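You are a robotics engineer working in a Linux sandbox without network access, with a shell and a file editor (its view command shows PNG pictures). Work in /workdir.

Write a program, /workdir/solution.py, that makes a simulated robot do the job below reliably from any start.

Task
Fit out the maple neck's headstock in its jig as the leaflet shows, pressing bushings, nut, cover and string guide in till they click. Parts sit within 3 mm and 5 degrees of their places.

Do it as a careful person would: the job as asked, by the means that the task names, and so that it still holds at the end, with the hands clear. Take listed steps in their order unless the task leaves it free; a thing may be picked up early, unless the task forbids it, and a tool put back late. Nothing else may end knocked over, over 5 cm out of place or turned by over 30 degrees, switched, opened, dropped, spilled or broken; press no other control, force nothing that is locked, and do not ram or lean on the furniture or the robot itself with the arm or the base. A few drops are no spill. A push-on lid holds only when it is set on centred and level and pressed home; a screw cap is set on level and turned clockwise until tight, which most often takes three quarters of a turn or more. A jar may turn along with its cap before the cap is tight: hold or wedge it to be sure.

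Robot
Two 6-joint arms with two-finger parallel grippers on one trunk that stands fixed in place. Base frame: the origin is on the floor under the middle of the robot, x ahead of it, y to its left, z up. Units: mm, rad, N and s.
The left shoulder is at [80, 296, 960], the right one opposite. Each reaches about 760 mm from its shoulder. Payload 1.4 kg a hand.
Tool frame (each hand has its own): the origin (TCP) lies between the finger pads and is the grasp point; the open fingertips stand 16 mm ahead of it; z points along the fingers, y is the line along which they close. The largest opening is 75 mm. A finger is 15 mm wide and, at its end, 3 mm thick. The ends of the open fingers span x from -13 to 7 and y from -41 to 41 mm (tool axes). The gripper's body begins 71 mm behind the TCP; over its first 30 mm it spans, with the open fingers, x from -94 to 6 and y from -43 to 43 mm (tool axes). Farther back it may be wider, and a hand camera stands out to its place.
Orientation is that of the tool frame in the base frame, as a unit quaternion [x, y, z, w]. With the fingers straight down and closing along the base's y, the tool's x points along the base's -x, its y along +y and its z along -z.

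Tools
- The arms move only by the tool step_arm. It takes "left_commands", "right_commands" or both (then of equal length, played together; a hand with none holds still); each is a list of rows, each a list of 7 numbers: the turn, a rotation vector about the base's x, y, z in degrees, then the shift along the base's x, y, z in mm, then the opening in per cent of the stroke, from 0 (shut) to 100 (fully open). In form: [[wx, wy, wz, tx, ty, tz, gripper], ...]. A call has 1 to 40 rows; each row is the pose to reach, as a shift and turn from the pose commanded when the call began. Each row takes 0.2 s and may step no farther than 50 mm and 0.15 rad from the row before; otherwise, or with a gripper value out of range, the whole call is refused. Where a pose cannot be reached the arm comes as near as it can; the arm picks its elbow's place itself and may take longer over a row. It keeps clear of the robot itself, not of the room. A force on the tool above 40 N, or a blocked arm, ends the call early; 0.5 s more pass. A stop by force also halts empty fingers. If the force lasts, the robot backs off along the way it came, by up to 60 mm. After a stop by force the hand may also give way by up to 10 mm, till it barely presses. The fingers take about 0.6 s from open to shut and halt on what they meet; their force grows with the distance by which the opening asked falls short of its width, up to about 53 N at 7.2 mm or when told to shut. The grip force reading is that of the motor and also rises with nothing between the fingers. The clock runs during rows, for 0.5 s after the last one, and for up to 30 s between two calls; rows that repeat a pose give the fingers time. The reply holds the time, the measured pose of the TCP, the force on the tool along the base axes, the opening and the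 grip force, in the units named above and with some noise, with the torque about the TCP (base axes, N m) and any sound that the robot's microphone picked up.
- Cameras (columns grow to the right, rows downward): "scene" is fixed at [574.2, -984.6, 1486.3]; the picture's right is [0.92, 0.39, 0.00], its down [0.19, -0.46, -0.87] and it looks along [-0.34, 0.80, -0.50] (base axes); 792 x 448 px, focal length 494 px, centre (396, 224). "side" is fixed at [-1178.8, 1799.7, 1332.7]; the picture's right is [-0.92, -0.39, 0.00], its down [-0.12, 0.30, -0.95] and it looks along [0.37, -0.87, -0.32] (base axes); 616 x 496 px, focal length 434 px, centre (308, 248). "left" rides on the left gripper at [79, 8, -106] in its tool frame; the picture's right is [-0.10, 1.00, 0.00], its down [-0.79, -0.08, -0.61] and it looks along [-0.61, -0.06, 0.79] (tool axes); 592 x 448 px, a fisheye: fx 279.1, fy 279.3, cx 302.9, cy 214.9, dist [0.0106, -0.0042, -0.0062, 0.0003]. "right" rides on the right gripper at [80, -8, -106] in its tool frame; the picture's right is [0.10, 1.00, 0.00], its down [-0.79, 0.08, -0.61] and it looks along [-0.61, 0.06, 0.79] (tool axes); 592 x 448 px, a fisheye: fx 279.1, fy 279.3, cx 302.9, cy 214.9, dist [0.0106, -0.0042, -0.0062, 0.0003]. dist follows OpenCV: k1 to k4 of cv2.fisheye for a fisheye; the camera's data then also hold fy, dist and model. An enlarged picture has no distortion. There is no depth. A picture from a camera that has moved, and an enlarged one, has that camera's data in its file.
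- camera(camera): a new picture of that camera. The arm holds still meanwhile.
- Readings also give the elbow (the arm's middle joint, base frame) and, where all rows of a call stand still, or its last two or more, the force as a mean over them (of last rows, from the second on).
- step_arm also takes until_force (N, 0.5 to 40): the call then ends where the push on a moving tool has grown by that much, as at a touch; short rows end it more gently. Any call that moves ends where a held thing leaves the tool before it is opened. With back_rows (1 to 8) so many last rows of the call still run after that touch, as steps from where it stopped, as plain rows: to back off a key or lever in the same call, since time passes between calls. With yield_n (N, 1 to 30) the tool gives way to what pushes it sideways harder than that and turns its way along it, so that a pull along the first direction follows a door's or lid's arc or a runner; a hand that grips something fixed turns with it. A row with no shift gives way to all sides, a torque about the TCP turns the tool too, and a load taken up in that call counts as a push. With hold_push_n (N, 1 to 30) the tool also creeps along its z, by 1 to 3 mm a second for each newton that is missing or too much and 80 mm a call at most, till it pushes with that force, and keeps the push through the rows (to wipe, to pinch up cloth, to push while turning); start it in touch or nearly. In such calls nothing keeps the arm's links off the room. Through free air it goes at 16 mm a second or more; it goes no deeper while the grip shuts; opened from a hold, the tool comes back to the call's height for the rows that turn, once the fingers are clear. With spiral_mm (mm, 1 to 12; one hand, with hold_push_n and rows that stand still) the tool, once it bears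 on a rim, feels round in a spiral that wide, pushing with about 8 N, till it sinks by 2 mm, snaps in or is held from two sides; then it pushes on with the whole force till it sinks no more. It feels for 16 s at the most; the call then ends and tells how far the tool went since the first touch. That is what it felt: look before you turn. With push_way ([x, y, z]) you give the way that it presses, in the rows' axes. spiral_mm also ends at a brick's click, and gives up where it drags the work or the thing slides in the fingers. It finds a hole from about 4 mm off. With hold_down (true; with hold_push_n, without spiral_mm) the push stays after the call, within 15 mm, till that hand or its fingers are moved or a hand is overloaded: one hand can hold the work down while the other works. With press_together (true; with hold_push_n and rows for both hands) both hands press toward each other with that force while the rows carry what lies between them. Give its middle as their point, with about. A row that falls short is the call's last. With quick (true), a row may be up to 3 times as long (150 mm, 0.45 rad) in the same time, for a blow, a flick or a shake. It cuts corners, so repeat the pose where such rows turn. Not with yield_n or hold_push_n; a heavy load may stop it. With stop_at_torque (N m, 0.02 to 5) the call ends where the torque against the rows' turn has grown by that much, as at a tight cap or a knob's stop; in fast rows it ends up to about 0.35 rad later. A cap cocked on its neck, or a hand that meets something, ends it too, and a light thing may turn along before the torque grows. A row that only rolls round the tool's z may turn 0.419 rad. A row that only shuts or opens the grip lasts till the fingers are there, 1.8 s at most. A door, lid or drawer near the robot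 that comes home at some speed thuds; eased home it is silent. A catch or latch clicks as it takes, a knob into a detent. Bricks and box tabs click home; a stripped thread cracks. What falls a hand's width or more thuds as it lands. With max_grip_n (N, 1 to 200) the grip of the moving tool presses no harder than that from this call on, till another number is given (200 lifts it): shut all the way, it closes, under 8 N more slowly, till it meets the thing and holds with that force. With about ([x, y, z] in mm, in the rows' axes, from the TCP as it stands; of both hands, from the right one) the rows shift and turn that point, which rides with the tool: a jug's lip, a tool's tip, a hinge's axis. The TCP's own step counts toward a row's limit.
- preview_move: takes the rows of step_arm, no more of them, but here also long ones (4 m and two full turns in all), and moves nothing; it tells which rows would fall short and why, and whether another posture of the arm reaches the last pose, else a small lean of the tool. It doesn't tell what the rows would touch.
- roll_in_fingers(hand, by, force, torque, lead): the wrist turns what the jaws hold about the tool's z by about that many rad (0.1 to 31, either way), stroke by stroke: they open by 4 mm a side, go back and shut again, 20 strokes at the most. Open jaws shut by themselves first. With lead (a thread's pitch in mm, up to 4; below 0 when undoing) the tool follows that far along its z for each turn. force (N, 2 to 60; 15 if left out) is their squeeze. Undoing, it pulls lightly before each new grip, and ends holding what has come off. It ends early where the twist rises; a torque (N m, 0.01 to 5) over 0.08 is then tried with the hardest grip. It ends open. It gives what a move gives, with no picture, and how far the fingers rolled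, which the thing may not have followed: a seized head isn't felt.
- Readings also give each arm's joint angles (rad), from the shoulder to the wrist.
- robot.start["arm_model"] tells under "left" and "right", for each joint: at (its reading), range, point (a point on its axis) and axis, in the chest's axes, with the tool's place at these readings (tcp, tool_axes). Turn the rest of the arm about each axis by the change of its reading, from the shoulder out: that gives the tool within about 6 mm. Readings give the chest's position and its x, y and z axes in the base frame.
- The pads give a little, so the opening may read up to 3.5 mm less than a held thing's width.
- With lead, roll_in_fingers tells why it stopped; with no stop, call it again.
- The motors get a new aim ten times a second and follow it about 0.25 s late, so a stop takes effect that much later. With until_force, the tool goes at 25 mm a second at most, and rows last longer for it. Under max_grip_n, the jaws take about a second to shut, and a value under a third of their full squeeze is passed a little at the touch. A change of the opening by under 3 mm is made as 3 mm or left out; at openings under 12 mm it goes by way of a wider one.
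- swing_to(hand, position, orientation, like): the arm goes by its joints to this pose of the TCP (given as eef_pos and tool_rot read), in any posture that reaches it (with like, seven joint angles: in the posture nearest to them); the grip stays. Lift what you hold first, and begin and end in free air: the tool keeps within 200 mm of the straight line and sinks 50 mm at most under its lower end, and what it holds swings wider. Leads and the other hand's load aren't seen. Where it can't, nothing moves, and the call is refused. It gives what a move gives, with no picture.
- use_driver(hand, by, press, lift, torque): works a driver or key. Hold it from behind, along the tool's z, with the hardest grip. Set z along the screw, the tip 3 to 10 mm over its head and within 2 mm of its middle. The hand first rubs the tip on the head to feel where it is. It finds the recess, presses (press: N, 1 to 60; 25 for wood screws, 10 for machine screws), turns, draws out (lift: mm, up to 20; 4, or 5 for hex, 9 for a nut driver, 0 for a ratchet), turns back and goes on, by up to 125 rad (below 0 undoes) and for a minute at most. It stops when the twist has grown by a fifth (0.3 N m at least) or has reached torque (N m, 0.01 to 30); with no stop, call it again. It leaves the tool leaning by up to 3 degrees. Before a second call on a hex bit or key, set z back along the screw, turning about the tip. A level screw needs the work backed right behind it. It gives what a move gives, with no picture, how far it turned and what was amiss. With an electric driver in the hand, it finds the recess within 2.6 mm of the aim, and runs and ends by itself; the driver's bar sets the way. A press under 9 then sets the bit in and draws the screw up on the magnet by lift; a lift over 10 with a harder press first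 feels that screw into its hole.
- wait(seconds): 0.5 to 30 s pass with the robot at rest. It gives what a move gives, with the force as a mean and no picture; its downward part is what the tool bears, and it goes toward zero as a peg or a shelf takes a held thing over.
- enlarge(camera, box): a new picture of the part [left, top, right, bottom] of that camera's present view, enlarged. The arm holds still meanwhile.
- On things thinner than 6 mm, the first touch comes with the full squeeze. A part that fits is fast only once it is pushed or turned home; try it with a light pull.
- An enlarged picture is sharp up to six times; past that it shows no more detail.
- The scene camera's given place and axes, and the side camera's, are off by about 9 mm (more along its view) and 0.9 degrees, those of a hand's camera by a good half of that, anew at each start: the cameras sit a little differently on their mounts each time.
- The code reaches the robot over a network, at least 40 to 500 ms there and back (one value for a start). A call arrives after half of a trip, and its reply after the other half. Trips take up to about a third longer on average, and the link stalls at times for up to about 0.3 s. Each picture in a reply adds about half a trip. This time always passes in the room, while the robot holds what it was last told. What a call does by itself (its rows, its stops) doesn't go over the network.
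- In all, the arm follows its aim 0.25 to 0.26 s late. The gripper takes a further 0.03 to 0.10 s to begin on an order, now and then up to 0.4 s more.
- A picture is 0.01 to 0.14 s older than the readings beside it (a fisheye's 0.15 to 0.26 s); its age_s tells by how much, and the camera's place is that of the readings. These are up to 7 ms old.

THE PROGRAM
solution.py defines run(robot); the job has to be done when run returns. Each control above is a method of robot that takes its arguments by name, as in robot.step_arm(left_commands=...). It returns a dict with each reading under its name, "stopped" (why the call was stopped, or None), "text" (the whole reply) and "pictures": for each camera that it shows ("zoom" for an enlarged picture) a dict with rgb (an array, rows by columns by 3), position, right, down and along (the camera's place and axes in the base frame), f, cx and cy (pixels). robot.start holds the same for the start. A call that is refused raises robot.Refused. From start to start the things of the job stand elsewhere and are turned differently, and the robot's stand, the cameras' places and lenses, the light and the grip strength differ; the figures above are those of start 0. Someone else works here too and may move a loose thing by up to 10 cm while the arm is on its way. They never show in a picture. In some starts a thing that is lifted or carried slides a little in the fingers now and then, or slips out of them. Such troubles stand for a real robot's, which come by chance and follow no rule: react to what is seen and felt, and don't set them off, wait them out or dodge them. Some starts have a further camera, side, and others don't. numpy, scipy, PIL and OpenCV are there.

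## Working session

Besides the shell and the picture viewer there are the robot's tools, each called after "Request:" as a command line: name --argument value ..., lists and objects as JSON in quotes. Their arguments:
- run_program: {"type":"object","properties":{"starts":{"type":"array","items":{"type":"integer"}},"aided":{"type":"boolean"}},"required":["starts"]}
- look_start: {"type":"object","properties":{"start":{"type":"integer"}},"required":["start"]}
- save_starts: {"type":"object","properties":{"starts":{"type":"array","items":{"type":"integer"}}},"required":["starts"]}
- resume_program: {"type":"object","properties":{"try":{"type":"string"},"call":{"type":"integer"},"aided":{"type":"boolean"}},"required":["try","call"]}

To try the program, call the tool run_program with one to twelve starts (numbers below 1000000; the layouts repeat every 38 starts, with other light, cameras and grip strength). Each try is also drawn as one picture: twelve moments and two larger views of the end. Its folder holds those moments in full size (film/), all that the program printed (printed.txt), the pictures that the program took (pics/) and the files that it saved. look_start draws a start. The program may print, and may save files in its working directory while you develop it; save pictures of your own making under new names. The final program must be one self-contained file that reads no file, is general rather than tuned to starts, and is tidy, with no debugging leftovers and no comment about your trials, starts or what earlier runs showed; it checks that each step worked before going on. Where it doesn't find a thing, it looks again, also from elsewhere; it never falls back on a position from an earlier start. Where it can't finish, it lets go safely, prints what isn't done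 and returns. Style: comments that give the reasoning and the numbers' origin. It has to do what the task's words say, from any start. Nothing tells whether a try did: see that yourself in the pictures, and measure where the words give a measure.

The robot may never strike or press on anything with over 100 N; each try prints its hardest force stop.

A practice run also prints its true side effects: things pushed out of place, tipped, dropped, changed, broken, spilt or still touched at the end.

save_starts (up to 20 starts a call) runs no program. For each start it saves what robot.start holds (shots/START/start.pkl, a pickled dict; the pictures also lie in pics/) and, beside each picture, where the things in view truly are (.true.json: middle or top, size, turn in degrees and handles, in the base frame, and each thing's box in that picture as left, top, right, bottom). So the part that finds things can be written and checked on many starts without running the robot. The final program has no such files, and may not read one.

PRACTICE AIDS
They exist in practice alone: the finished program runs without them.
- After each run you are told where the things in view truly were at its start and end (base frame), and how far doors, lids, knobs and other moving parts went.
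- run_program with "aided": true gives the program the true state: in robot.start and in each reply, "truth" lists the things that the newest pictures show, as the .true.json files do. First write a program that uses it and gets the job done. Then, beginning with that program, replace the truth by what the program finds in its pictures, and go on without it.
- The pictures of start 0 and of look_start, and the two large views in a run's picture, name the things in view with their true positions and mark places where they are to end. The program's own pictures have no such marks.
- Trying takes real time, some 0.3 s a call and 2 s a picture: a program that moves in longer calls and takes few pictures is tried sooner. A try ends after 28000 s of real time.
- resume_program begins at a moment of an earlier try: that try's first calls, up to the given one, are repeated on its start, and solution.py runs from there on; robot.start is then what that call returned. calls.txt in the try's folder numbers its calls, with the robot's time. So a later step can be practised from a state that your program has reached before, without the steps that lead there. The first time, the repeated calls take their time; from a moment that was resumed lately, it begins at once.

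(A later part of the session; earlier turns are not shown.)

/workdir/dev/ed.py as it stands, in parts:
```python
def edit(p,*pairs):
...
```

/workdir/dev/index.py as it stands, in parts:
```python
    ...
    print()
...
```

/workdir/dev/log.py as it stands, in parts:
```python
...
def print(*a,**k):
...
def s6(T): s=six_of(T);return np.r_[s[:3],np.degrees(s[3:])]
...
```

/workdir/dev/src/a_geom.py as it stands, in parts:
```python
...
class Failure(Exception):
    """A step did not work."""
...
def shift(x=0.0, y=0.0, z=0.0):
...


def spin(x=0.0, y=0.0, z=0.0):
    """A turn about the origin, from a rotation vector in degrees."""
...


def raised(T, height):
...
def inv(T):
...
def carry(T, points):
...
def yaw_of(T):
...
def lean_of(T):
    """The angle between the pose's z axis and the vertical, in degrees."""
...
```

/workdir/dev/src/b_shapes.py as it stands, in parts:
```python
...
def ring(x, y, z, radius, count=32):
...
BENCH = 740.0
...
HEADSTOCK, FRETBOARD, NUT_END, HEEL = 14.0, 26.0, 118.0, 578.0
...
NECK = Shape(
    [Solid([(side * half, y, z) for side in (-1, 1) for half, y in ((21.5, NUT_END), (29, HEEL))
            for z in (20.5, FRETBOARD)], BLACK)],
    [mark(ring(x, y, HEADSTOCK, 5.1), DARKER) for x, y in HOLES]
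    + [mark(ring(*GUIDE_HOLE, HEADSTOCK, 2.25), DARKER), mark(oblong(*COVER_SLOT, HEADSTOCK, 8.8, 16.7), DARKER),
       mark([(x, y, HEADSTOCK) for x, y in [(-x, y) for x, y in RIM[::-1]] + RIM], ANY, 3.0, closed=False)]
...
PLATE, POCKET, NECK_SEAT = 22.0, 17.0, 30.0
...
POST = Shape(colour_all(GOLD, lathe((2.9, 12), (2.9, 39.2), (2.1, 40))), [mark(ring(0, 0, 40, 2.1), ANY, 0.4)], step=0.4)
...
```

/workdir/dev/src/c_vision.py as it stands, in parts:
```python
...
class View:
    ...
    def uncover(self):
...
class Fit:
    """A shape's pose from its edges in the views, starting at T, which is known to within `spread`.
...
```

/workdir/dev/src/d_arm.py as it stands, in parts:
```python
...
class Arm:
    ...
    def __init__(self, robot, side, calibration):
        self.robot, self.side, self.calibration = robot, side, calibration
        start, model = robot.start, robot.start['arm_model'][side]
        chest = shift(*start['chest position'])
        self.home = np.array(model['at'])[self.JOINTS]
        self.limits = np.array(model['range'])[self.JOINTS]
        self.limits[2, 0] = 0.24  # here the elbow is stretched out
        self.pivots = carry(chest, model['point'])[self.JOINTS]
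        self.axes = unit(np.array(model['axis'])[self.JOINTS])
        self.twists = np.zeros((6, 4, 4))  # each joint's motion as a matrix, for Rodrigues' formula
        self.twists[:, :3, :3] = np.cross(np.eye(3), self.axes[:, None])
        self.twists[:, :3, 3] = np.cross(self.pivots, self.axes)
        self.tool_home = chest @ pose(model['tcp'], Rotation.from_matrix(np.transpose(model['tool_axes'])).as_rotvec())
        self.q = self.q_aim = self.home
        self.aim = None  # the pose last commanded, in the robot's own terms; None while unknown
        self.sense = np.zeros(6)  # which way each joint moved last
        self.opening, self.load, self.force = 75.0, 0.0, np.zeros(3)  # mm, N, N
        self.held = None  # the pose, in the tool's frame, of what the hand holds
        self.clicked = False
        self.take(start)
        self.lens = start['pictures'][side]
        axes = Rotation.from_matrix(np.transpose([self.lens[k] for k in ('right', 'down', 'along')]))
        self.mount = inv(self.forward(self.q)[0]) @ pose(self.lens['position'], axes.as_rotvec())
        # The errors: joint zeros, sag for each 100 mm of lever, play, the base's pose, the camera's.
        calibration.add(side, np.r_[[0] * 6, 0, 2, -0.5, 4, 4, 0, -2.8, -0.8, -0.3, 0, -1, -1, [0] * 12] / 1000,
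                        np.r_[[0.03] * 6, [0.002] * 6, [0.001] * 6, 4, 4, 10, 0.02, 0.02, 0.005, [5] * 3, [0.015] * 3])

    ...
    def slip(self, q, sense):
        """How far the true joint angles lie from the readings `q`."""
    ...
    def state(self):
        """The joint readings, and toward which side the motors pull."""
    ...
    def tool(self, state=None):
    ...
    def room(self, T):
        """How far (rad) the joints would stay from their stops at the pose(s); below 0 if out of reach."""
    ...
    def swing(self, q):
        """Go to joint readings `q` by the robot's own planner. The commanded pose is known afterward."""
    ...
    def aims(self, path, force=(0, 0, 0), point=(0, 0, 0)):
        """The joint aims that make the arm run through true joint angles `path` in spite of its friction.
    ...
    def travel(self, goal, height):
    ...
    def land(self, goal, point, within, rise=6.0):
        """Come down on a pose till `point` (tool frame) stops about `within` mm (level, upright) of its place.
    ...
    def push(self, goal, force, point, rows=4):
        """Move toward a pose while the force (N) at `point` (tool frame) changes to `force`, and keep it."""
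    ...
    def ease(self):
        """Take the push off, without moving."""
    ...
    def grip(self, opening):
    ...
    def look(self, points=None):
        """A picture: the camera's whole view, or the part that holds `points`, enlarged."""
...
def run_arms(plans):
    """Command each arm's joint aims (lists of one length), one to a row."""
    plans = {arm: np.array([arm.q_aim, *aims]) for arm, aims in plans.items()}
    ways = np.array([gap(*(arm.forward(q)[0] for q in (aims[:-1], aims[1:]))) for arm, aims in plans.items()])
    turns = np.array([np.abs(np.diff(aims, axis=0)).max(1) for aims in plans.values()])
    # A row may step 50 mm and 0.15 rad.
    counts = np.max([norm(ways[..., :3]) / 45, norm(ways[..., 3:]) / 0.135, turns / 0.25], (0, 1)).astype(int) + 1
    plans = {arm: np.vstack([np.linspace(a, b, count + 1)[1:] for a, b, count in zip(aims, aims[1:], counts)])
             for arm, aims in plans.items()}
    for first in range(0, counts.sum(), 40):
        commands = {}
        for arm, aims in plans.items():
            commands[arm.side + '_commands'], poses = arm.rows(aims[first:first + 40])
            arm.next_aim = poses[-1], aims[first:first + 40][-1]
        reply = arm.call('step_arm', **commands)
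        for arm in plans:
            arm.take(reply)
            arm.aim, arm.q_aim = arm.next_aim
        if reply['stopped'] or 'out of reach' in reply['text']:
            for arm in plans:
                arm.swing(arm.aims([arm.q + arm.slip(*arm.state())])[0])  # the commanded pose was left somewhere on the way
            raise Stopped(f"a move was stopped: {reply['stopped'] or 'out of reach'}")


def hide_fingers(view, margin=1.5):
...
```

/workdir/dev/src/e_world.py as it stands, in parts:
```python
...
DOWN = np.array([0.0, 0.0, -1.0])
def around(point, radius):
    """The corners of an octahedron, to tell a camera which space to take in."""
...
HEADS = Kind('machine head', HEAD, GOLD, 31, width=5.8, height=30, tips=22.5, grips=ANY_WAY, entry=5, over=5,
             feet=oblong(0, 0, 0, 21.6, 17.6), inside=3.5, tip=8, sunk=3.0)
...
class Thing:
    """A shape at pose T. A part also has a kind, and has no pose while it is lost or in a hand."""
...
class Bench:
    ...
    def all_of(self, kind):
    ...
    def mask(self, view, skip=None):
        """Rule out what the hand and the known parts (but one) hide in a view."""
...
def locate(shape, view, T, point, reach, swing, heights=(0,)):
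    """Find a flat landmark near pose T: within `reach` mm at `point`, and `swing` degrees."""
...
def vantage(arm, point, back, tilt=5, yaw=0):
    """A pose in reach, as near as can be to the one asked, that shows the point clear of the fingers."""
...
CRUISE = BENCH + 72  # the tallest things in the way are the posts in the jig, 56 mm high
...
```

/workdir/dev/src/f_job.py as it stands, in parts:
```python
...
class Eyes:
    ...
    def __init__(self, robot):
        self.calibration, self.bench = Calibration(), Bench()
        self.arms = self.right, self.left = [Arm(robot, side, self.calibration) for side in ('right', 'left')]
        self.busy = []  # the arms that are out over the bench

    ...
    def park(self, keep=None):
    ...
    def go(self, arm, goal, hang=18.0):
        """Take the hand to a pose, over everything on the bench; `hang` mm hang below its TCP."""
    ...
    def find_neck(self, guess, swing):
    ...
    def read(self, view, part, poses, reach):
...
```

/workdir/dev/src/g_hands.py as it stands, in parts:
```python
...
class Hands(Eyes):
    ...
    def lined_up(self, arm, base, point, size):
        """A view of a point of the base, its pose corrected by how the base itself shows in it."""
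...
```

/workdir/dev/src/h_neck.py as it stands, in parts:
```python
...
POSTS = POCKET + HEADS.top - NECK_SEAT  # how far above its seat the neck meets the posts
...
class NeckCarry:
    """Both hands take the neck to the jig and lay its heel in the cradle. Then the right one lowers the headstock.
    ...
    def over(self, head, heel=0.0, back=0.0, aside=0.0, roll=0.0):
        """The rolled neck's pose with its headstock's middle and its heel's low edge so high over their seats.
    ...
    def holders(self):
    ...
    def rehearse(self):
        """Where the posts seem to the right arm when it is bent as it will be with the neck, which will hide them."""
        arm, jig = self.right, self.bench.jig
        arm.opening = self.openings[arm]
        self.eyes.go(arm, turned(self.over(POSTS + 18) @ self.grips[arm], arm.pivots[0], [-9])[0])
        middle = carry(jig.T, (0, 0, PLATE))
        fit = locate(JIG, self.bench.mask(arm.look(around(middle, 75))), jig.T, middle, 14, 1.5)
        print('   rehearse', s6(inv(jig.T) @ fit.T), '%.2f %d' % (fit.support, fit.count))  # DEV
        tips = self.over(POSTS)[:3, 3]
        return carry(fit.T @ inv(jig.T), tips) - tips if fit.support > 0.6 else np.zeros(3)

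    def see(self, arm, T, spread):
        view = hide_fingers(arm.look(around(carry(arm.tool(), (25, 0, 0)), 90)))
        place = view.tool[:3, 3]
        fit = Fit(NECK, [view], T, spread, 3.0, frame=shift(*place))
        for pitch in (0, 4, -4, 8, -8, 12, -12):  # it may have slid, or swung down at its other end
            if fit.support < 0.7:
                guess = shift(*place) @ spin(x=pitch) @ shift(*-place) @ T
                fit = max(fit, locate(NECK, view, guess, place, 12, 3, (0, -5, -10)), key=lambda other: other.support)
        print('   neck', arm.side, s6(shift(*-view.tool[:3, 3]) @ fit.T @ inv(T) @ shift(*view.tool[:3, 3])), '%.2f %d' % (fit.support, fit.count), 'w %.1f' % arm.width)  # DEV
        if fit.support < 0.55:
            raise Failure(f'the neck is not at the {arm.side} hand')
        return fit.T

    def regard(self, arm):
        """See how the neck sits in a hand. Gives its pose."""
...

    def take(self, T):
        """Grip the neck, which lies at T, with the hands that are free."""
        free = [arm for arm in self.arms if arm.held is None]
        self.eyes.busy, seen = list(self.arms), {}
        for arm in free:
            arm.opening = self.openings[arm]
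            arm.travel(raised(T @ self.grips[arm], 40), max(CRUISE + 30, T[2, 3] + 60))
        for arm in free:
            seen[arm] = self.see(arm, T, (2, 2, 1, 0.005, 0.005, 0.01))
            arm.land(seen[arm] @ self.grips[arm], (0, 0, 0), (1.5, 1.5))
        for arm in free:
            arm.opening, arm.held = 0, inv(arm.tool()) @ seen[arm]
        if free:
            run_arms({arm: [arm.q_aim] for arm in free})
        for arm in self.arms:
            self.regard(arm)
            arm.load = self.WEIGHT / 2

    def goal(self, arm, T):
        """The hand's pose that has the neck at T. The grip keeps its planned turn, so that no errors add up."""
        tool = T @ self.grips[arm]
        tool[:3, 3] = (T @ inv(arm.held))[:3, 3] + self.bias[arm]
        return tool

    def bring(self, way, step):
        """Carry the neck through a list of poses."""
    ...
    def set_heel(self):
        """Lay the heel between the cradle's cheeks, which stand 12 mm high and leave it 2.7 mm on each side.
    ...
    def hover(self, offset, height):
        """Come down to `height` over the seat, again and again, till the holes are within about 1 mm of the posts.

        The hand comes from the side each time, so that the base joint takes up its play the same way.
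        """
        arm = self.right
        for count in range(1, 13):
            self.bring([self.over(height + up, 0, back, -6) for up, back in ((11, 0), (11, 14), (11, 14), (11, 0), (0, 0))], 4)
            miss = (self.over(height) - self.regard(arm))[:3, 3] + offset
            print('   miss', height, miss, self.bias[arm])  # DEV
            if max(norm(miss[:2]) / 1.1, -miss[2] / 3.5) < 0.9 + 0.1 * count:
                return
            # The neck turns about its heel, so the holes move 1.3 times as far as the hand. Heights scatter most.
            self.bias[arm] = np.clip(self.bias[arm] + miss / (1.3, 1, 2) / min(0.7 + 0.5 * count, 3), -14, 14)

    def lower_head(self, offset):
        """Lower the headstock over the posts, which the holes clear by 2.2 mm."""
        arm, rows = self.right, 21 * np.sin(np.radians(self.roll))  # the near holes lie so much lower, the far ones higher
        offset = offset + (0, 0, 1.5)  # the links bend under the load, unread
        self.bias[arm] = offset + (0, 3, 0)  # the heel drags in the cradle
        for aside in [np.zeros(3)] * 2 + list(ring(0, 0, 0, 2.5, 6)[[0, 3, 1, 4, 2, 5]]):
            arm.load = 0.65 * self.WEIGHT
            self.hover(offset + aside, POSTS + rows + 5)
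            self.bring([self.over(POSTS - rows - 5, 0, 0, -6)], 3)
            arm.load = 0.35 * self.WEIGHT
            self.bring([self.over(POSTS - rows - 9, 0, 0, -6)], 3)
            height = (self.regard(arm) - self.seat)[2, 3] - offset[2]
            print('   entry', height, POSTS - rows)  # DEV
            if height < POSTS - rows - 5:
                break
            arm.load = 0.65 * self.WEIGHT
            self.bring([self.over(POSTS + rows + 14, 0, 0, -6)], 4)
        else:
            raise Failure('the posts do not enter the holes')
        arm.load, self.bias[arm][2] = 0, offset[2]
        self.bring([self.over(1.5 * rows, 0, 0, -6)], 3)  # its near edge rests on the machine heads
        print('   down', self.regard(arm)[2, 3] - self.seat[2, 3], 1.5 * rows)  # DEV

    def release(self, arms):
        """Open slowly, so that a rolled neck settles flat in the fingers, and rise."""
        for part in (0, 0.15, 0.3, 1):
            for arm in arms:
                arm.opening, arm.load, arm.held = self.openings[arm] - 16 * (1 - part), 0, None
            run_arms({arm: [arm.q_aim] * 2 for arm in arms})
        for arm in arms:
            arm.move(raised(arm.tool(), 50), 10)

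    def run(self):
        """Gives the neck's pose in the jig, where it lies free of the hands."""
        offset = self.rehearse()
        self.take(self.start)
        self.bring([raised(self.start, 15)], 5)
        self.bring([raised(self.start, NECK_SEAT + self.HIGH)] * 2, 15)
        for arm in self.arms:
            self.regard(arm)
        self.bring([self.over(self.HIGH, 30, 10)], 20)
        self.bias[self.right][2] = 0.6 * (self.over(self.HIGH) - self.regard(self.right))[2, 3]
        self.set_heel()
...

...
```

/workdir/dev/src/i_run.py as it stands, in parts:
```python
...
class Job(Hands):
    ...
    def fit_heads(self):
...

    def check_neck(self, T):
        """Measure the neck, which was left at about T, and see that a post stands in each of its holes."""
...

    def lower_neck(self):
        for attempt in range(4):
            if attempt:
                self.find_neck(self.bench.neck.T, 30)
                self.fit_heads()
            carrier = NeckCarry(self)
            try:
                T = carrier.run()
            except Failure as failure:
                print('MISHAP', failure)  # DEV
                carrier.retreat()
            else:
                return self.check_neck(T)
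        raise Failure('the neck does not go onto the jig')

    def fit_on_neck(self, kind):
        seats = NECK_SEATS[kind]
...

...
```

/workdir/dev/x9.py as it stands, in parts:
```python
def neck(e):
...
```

```bash
cd /workdir && cat > /tmp/e.py <<'E'
exec(open('/workdir/dev/ed.py').read())
edit('d_arm.py',
("""        self.clicked = False
        self.take(start)""","""        self.clicked = False
        self.partner = None  # the other arm
        self.take(start)"""),
("""            for arm in plans:
                arm.swing(arm.aims([arm.q + arm.slip(*arm.state())])[0])  # the commanded pose was left somewhere on the way
""","""            for arm in arm, arm.partner:  # a stop changes the commanded poses of both
                arm.take(reply)
                arm.swing(arm.aims([arm.q + arm.slip(*arm.state())])[0])
"""))
edit('f_job.py',
("""        self.busy = []  # the arms""","""        self.right.partner, self.left.partner = self.left, self.right
        self.busy = []  # the arms"""))
edit('h_neck.py',
(("        middle = carry(jig.T, (0, 0, PLATE))\n","    def see("),'''        tips = self.over(POSTS)[:3, 3]
        return carry(inv(self.eyes.lined_up(arm, self.bench.jig, (0, 0, PLATE), 75).error), tips) - tips

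'''),
("        arm, jig = self.right, self.bench.jig\n","        arm = self.right\n"),
(("    def take(self, T):","    def goal("),'''    def handy(self, arm, T):
        """The neck's pose T, rolled as far as the arm needs to reach its grip. On the bench there is no room to roll."""
        poses = np.array([T @ shift(z=18) @ spin(y=-roll) @ shift(z=-18) for roll in range(19 if T[2, 3] > BENCH + 15 else 1)])
        return poses[np.minimum(arm.room(shift(z=40) @ poses @ self.grips[arm]), 0.1).argmax()]

    def take(self, T, arms):
        """Grip the neck, which lies at T, with those of the arms that don't hold it yet."""
        free, seen = [arm for arm in arms if arm.held is None], {}
        self.eyes.busy = list(arms)
        for arm in free:
            arm.opening = self.openings[arm]
            arm.travel(raised(self.handy(arm, T) @ self.grips[arm], 40), max(CRUISE + 30, T[2, 3] + 60))
        for arm in free:
            seen[arm] = self.handy(arm, self.see(arm, T, (2, 2, 1, 0.005, 0.005, 0.01)))
            arm.land(seen[arm] @ self.grips[arm], (0, 0, 0), (1.5, 1.5))
        for arm in free:
            arm.opening, arm.held = 0, inv(arm.tool()) @ seen[arm]
        run_arms({arm: [arm.q_aim] for arm in arms})
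        for arm in arms:
            self.regard(arm)
            arm.load = self.WEIGHT / 2

'''),
(("    def lower_head(","    def release("),'''    def lower_head(self, offset):
        """Lower the headstock over the posts, which the holes clear by 2.2 mm, and then over their collars."""
        arm, rows = self.right, 21 * np.sin(np.radians(self.roll))  # the near holes lie so much lower, the far ones higher
        offset = offset + (0, 0, 1.5)  # the links bend under the load, unread
        self.bias[arm] = offset + (0, 3, 0)  # the heel drags in the cradle

        def height():
            return (self.regard(arm) - self.seat)[2, 3] - offset[2]

        for aside in [np.zeros(3)] * 2 + list(ring(0, 0, 0, 2.5, 7)[[0, 3, 6, 2, 5, 1, 4]]):
            if height() < POSTS - rows - 5:
                break
            arm.load = 0.65 * self.WEIGHT
            self.bring([self.over(POSTS + rows + 14, 0, 0, -6)], 4)
            self.hover(offset + aside, POSTS + rows + 5)
            self.bring([self.over(POSTS - rows - 5, 0, 0, -6)], 3)
            arm.load = 0.35 * self.WEIGHT
            self.bring([self.over(POSTS - rows - 9, 0, 0, -6)], 3)
        else:
            raise Failure('the posts do not enter the holes')
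        arm.load, self.bias[arm] = 0, offset
        rest = self.over(1.5 * rows, 0, 0, -6)  # its near edge rests on the machine heads
        self.bring([rest], 3)
        # The collars are 7 mm high and leave under 1 mm of play. Strokes to and fro pass the place where the neck drops.
        for way in ring(0, 0, 0, 1, 7)[[0, 3, 6, 2, 5, 1, 4] * 2]:
            print('   down', height(), 1.5 * rows, s6(inv(self.seat) @ arm.tool() @ arm.held))  # DEV
            if height() < 1.5 * rows + 1.2:
                break
            arm.push(shift(*2 * way) @ self.goal(arm, rest), 3 * way + DOWN, (0, 0, 0), 6)
        arm.ease()

'''),
(("    def run(self):",None),'''    def carry_across(self):
        self.take(self.start, self.arms)
        self.bring([raised(self.start, 15)], 5)
        self.bring([raised(self.start, NECK_SEAT + self.HIGH)] * 2, 15)
        for arm in self.arms:
            self.regard(arm)
        self.bring([self.over(self.HIGH, 30, 10)], 20)
        self.bias[self.right][2] = 0.6 * (self.over(self.HIGH) - self.regard(self.right))[2, 3]
        self.set_heel()
        self.release([self.left])
        self.eyes.park(self.right)

    def measure(self):
        """See how the neck lies on the jig, free of the hands."""
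        arm, middle = self.right, carry(self.seat, (0, 20, HEADSTOCK))
        self.eyes.go(arm, vantage(arm, middle, 85, 10))
        view = self.bench.mask(arm.look(around(middle, 80)))
        fit = locate(NECK, view, self.seat, middle, 20, 3, range(0, 36, 7))
        if fit.support < 0.6:
            raise Failure('the neck is not on the jig')
        flat = shift(*fit.T[:3, 3]) @ spin(z=yaw_of(fit.T))
        level = Fit(NECK, [view], flat, (3, 3, 3, 0.005, 0.005, 0.01), 2.0)  # it tells the height better
        print('neck', s6(inv(self.seat) @ fit.T), s6(inv(self.seat) @ level.T), '%.2f %.2f %d' % (fit.support, level.support, fit.count))  # DEV
        self.bench.neck = Thing(NECK, (level if level.support > fit.support - 0.05 else fit).T)
        return self.bench.neck.T, view

    def see_posts(self, neck, view):
        """See that a post stands in each hole, and where."""
        view.uncover()
        hide_fingers(view)
        for head in self.bench.all_of(HEADS):
            post = neck @ shift(z=-NECK_SEAT) @ head.seat
            fit = Fit(POST, [view], post, (1.5, 1.5, 0.3, 0.002, 0.002, 0.002), 2.0, neck[2, 3] + HEADSTOCK + 0.5)
            print('post', s6(inv(post) @ fit.T), '%.2f %d' % (fit.support, fit.count))  # DEV
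            if fit.support < 0.5:
                raise Failure('a post does not stand in its hole')
            head.T = fit.T

    def run(self):
        offset = self.rehearse()
        self.carry_across()
        for _ in range(4):
            try:
                self.lower_head(offset)
            except Failure:
                print('MISHAP in lower_head')  # DEV
                if self.right.width > 30:  # one that has slipped out is simply taken up again
                    raise
            self.release([self.right])
            T, view = self.measure()
            if abs(T[2, 3] - self.seat[2, 3]) < 2.8 and lean_of(inv(self.seat) @ T) < 0.9:
                return self.see_posts(T, view)
            self.take(T, [self.right])
        raise Failure('the neck does not come to lie flat')

    def retreat(self):
        """After a mishap: lay the neck back where it was taken."""
        for arm in self.holders():
            if arm.width < 30:
                self.release([arm])
        T = self.regard(self.holders()[0]) if self.holders() else self.bench.neck.T
        if abs(T[2, 3] - BENCH) > 3 or lean_of(T) > 1:
            self.take(T, self.arms)
            top = self.seat[2, 3] + self.HIGH
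            self.bias = {arm: np.zeros(3) for arm in self.arms}
            if T[0, 3] > self.seat[0, 3] - 100:
                self.bring([raised(self.regard(self.right), 20), self.over(self.HIGH, 30, 10)], 4)
            else:
                self.bring([raised(T, 20)], 4)
            self.bring([raised(self.start, top - BENCH)] * 2 + [raised(self.start, 12)], 15)
            for arm in self.arms:
                arm.load = 0
            self.bring([self.start], 3)
        if self.holders():
            self.release(self.holders())
'''))
edit('i_run.py',
(("    def check_neck(","    def fit_on_neck("),'''    def lower_neck(self):
        for _ in range(4):
            carrier = NeckCarry(self)
            try:
                return carrier.run()
            except Failure as failure:
                print('MISHAP', failure)  # DEV
                carrier.retreat()
            self.find_neck(carrier.start, 30)
            self.fit_heads()
        raise Failure('the neck does not go onto the jig')

'''))
E
python3 /tmp/e.py; cat dev/x40.py; python3 dev/index.py 044
```

```text
def run(robot):
    job=resumed(robot)
    try:
        c=NeckCarry(job);T=c.run();job.check_neck(T)
    except Failure as f: print('Stopped',f)
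044_start0 1 85 83; 044_start0 2 204 203; 044_start0 3 250 249; 
044_start12 1 78 71; 044_start12 2 192 191; 044_start12 3 385 384; 044_start12 4 711 710; 044_start12 5 755 754; 044_start12 6 796 795; 044_start12 7 835 834; 
044_start13 1 78 71; 044_start13 2 200 199; 044_start13 3 245 244; 044_start13 4 609 608; 044_start13 5 649 648; 044_start13 6 683 682; 044_start13 7 723 722; 
044_start14 1 78 71; 044_start14 2 195 194; 044_start14 3 246 245; 044_start14 4 567 566; 044_start14 5 630 629; 044_start14 6 684 683; 044_start14 7 733 732; 
044_start15 1 78 71; 044_start15 2 191 190; 
044_start16 1 78 71; 044_start16 2 195 194; 044_start16 3 246 245; 044_start16 4 535 534; 044_start16 5 577 576; 044_start16 6 614 613; 044_start16 7 669 668; 
044_start18 1 109 107; 044_start18 2 235 234; 044_start18 3 281 280; 044_start18 4 617 616; 044_start18 5 679 678; 044_start18 6 721 720; 044_start18 7 757 756; 
044_start19 1 78 71; 044_start19 2 188 187; 044_start19 3 321 320; 044_start19 4 592 591; 044_start19 5 627 626; 044_start19 6 665 664; 044_start19 7 706 705; 
044_start2 1 110 108; 044_start2 2 256 255; 044_start2 3 300 299; 044_start2 4 658 657; 044_start2 5 710 709; 044_start2 6 760 759; 044_start2 7 816 815; 
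044_start3 1 78 71; 044_start3 2 197 196; 044_start3 3 240 239; 
044_start6 1 78 71; 044_start6 2 197 196; 044_start6 3 305 304; 044_start6 4 681 680; 044_start6 5 722 721; 044_start6 6 781 780; 044_start6 7 821 820; 
044_start9 1 78 71; 044_start9 2 187 186; 
```

```bash
cd /workdir && ls dev dev/src && wc -l dev/src/*.py && cat dev/mk.sh dev/xres.py dev/x40.py dev/log.py
```

```text
dev:
a1.py
align.pkl
arm1.py
arm2.py
arm3.py
base.py
ck.json
e1.py
e2.py
ed.py
index.py
kin.py
layouts.py
lib.py
log.py
m2.py
m3.py
meas.py
mk.sh
mont.py
ortho.py
sfm.py
sfm1.pkl
sfm2.pkl
sfm2.py
sfm3.pkl
sfm3.py
src
src_old1
src_old2
src_old3
src_old4
src_old5
stat.py
t.py
t2.py
t3.py
tab.py
x1.py
x10.py
x11.py
x2.py
x3.py
x4.py
x40.py
x5.py
x6.py
x7.py
x8.py
x9.py
xres.py

dev/src:
a_geom.py
b_shapes.py
c_vision.py
d_arm.py
e_world.py
f_job.py
g_hands.py
h_neck.py
i_run.py
   100 dev/src/a_geom.py
   163 dev/src/b_shapes.py
   197 dev/src/c_vision.py
   366 dev/src/d_arm.py
   289 dev/src/e_world.py
   166 dev/src/f_job.py
   296 dev/src/g_hands.py
   271 dev/src/h_neck.py
    92 dev/src/i_run.py
  1940 total
#!/bin/sh
# dev build: sources + optional experiment + logging
cd /workdir; cat dev/src/*.py $@ dev/log.py > solution.py; python3 -c "import ast;ast.parse(open('solution.py').read())"; python3 -m pyflakes solution.py 2>/dev/null

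def resumed(robot):
    import json
    idx=json.load(open('/workdir/dev/ck.json'));s=robot.start
    if 'right_eef_pos' not in s: s=robot.wait(seconds=0.5)
    me=np.r_[s['right_eef_pos'],s['left_eef_pos']]
    path=min(idx,key=lambda p:norm(np.array(idx[p][:6])-me));print('restore',path,norm(np.array(idx[path][:6])-me))
    return restore(robot,path)

def run(robot):
    job=resumed(robot)
    try:
        c=NeckCarry(job);T=c.run();job.check_neck(T)
    except Failure as f: print('Stopped',f)

# ======================= development only
import pickle as _pk, time as _time
import builtins as _bi,sys as _sys
_out=open('dev.txt','w')
def print(*a,**k):
    _bi.print(*a,file=_out,flush=True)
    if str(a[0]).startswith(('Trouble','Not done','The head','calls')): _bi.print(*a)
_LOG={'calls':[],'views':[],'notes':[]}
class _Rec:
    def __init__(s,r): s._r=r;s.start=r.start;s.Refused=r.Refused;s.n=0
    def __getattr__(s,name):
        def f(**kw):
            s.n+=1;_LOG['n']=s.n
            try: r=getattr(s._r,name)(**kw)
            except Exception as e:
                _LOG['calls'].append((name,kw,{'error':str(e)}));raise
            _LOG['calls'].append((name,kw,{k:(v if k!='pictures' else {c:{a:b for a,b in p.items() if a!='rgb'} for c,p in v.items()}) for k,v in r.items()}))
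            if name=='step_arm' and _LOG.get('talk',1):
                t=[l for l in r['text'].split('\n') if not l.startswith(('time_s','left_','right_','chest ','left joints','right joints','left joint','right joint','stops so far'))]
                if t: print('   #%d'%s.n,' | '.join(t)[:400])
            return r
        return f
_look=Arm.look
def _look2(self,*a,**k):
    v=_look(self,*a,**k);v.n=_LOG['n']
    _LOG['views'].append(dict(n=v.n,side=self.side,T=v.T,tool=v.tool,width=v.width,state=v.state,lens={a:b for a,b in v.lens.items() if a!='rgb'}))
    return v
Arm.look=_look2
_Fit=Fit.__init__
def _Fit2(self,shape,views,T,*a,**k):
    _Fit(self,shape,views,T,*a,**k)
    name=[n for n,s in globals().items() if s is shape]
    _LOG['notes'].append(dict(kind='fit',shape=name[0] if name else '?',views=[getattr(v,'n',0) for v in views],T0=T,T=self.T,support=self.support,count=self.count,a=a,k=k))
Fit.__init__=_Fit2
_run_arms=run_arms
def run_arms(plans,**k):
    before={a:(a.q.copy(),a.q_aim.copy()) for a in plans}
    try: return _run_arms(plans,**k)
    finally:
        import sys
        for a in plans: _LOG['notes'].append(dict(kind='run',n=_LOG['n'],side=a.side,who=[sys._getframe(i).f_code.co_name for i in (1,2,3)],q0=before[a][0],aim0=before[a][1],aims=np.array(plans[a]),q=a.q.copy(),tool=a.tool(),J=a.forward(a.q)[1],k=k))
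np.set_printoptions(precision=2,suppress=True,linewidth=200)
def s6(T): s=six_of(T);return np.r_[s[:3],np.degrees(s[3:])]
class _P(_pk.Pickler):
    def persistent_id(s,o):
        if isinstance(o,_Rec): return 'robot'
        if isinstance(o,(type,Shape)) or type(o).__name__ in ('function','Kind'):
            for n,g in globals().items():
                if g is o: return n
def checkpoint(obj,name):
    with open('ck_%s.pkl'%name,'wb') as f: _P(f).dump(obj)
    print('== checkpoint',name,'call',_LOG['n'])
def restore(robot,path):
    class U(_pk.Unpickler):
        def persistent_load(s,n): return robot if n=='robot' else globals()[n]
    return U(open(path,'rb')).load()
_run=run
def run(robot):
    t0=_time.time();rec=_Rec(robot)
    try: _run(rec)
    finally:
        _LOG['start']={k:(v if k!='pictures' else {c:{a:b for a,b in p.items() if a!='rgb'} for c,p in v.items()}) for k,v in robot.start.items()}
        _pk.dump(_LOG,open('log.pkl','wb'));print('calls',rec.n,'pics',len(_LOG['views']),'real %.0f s cpu %.0f s'%(_time.time()-t0,_time.process_time()))
```

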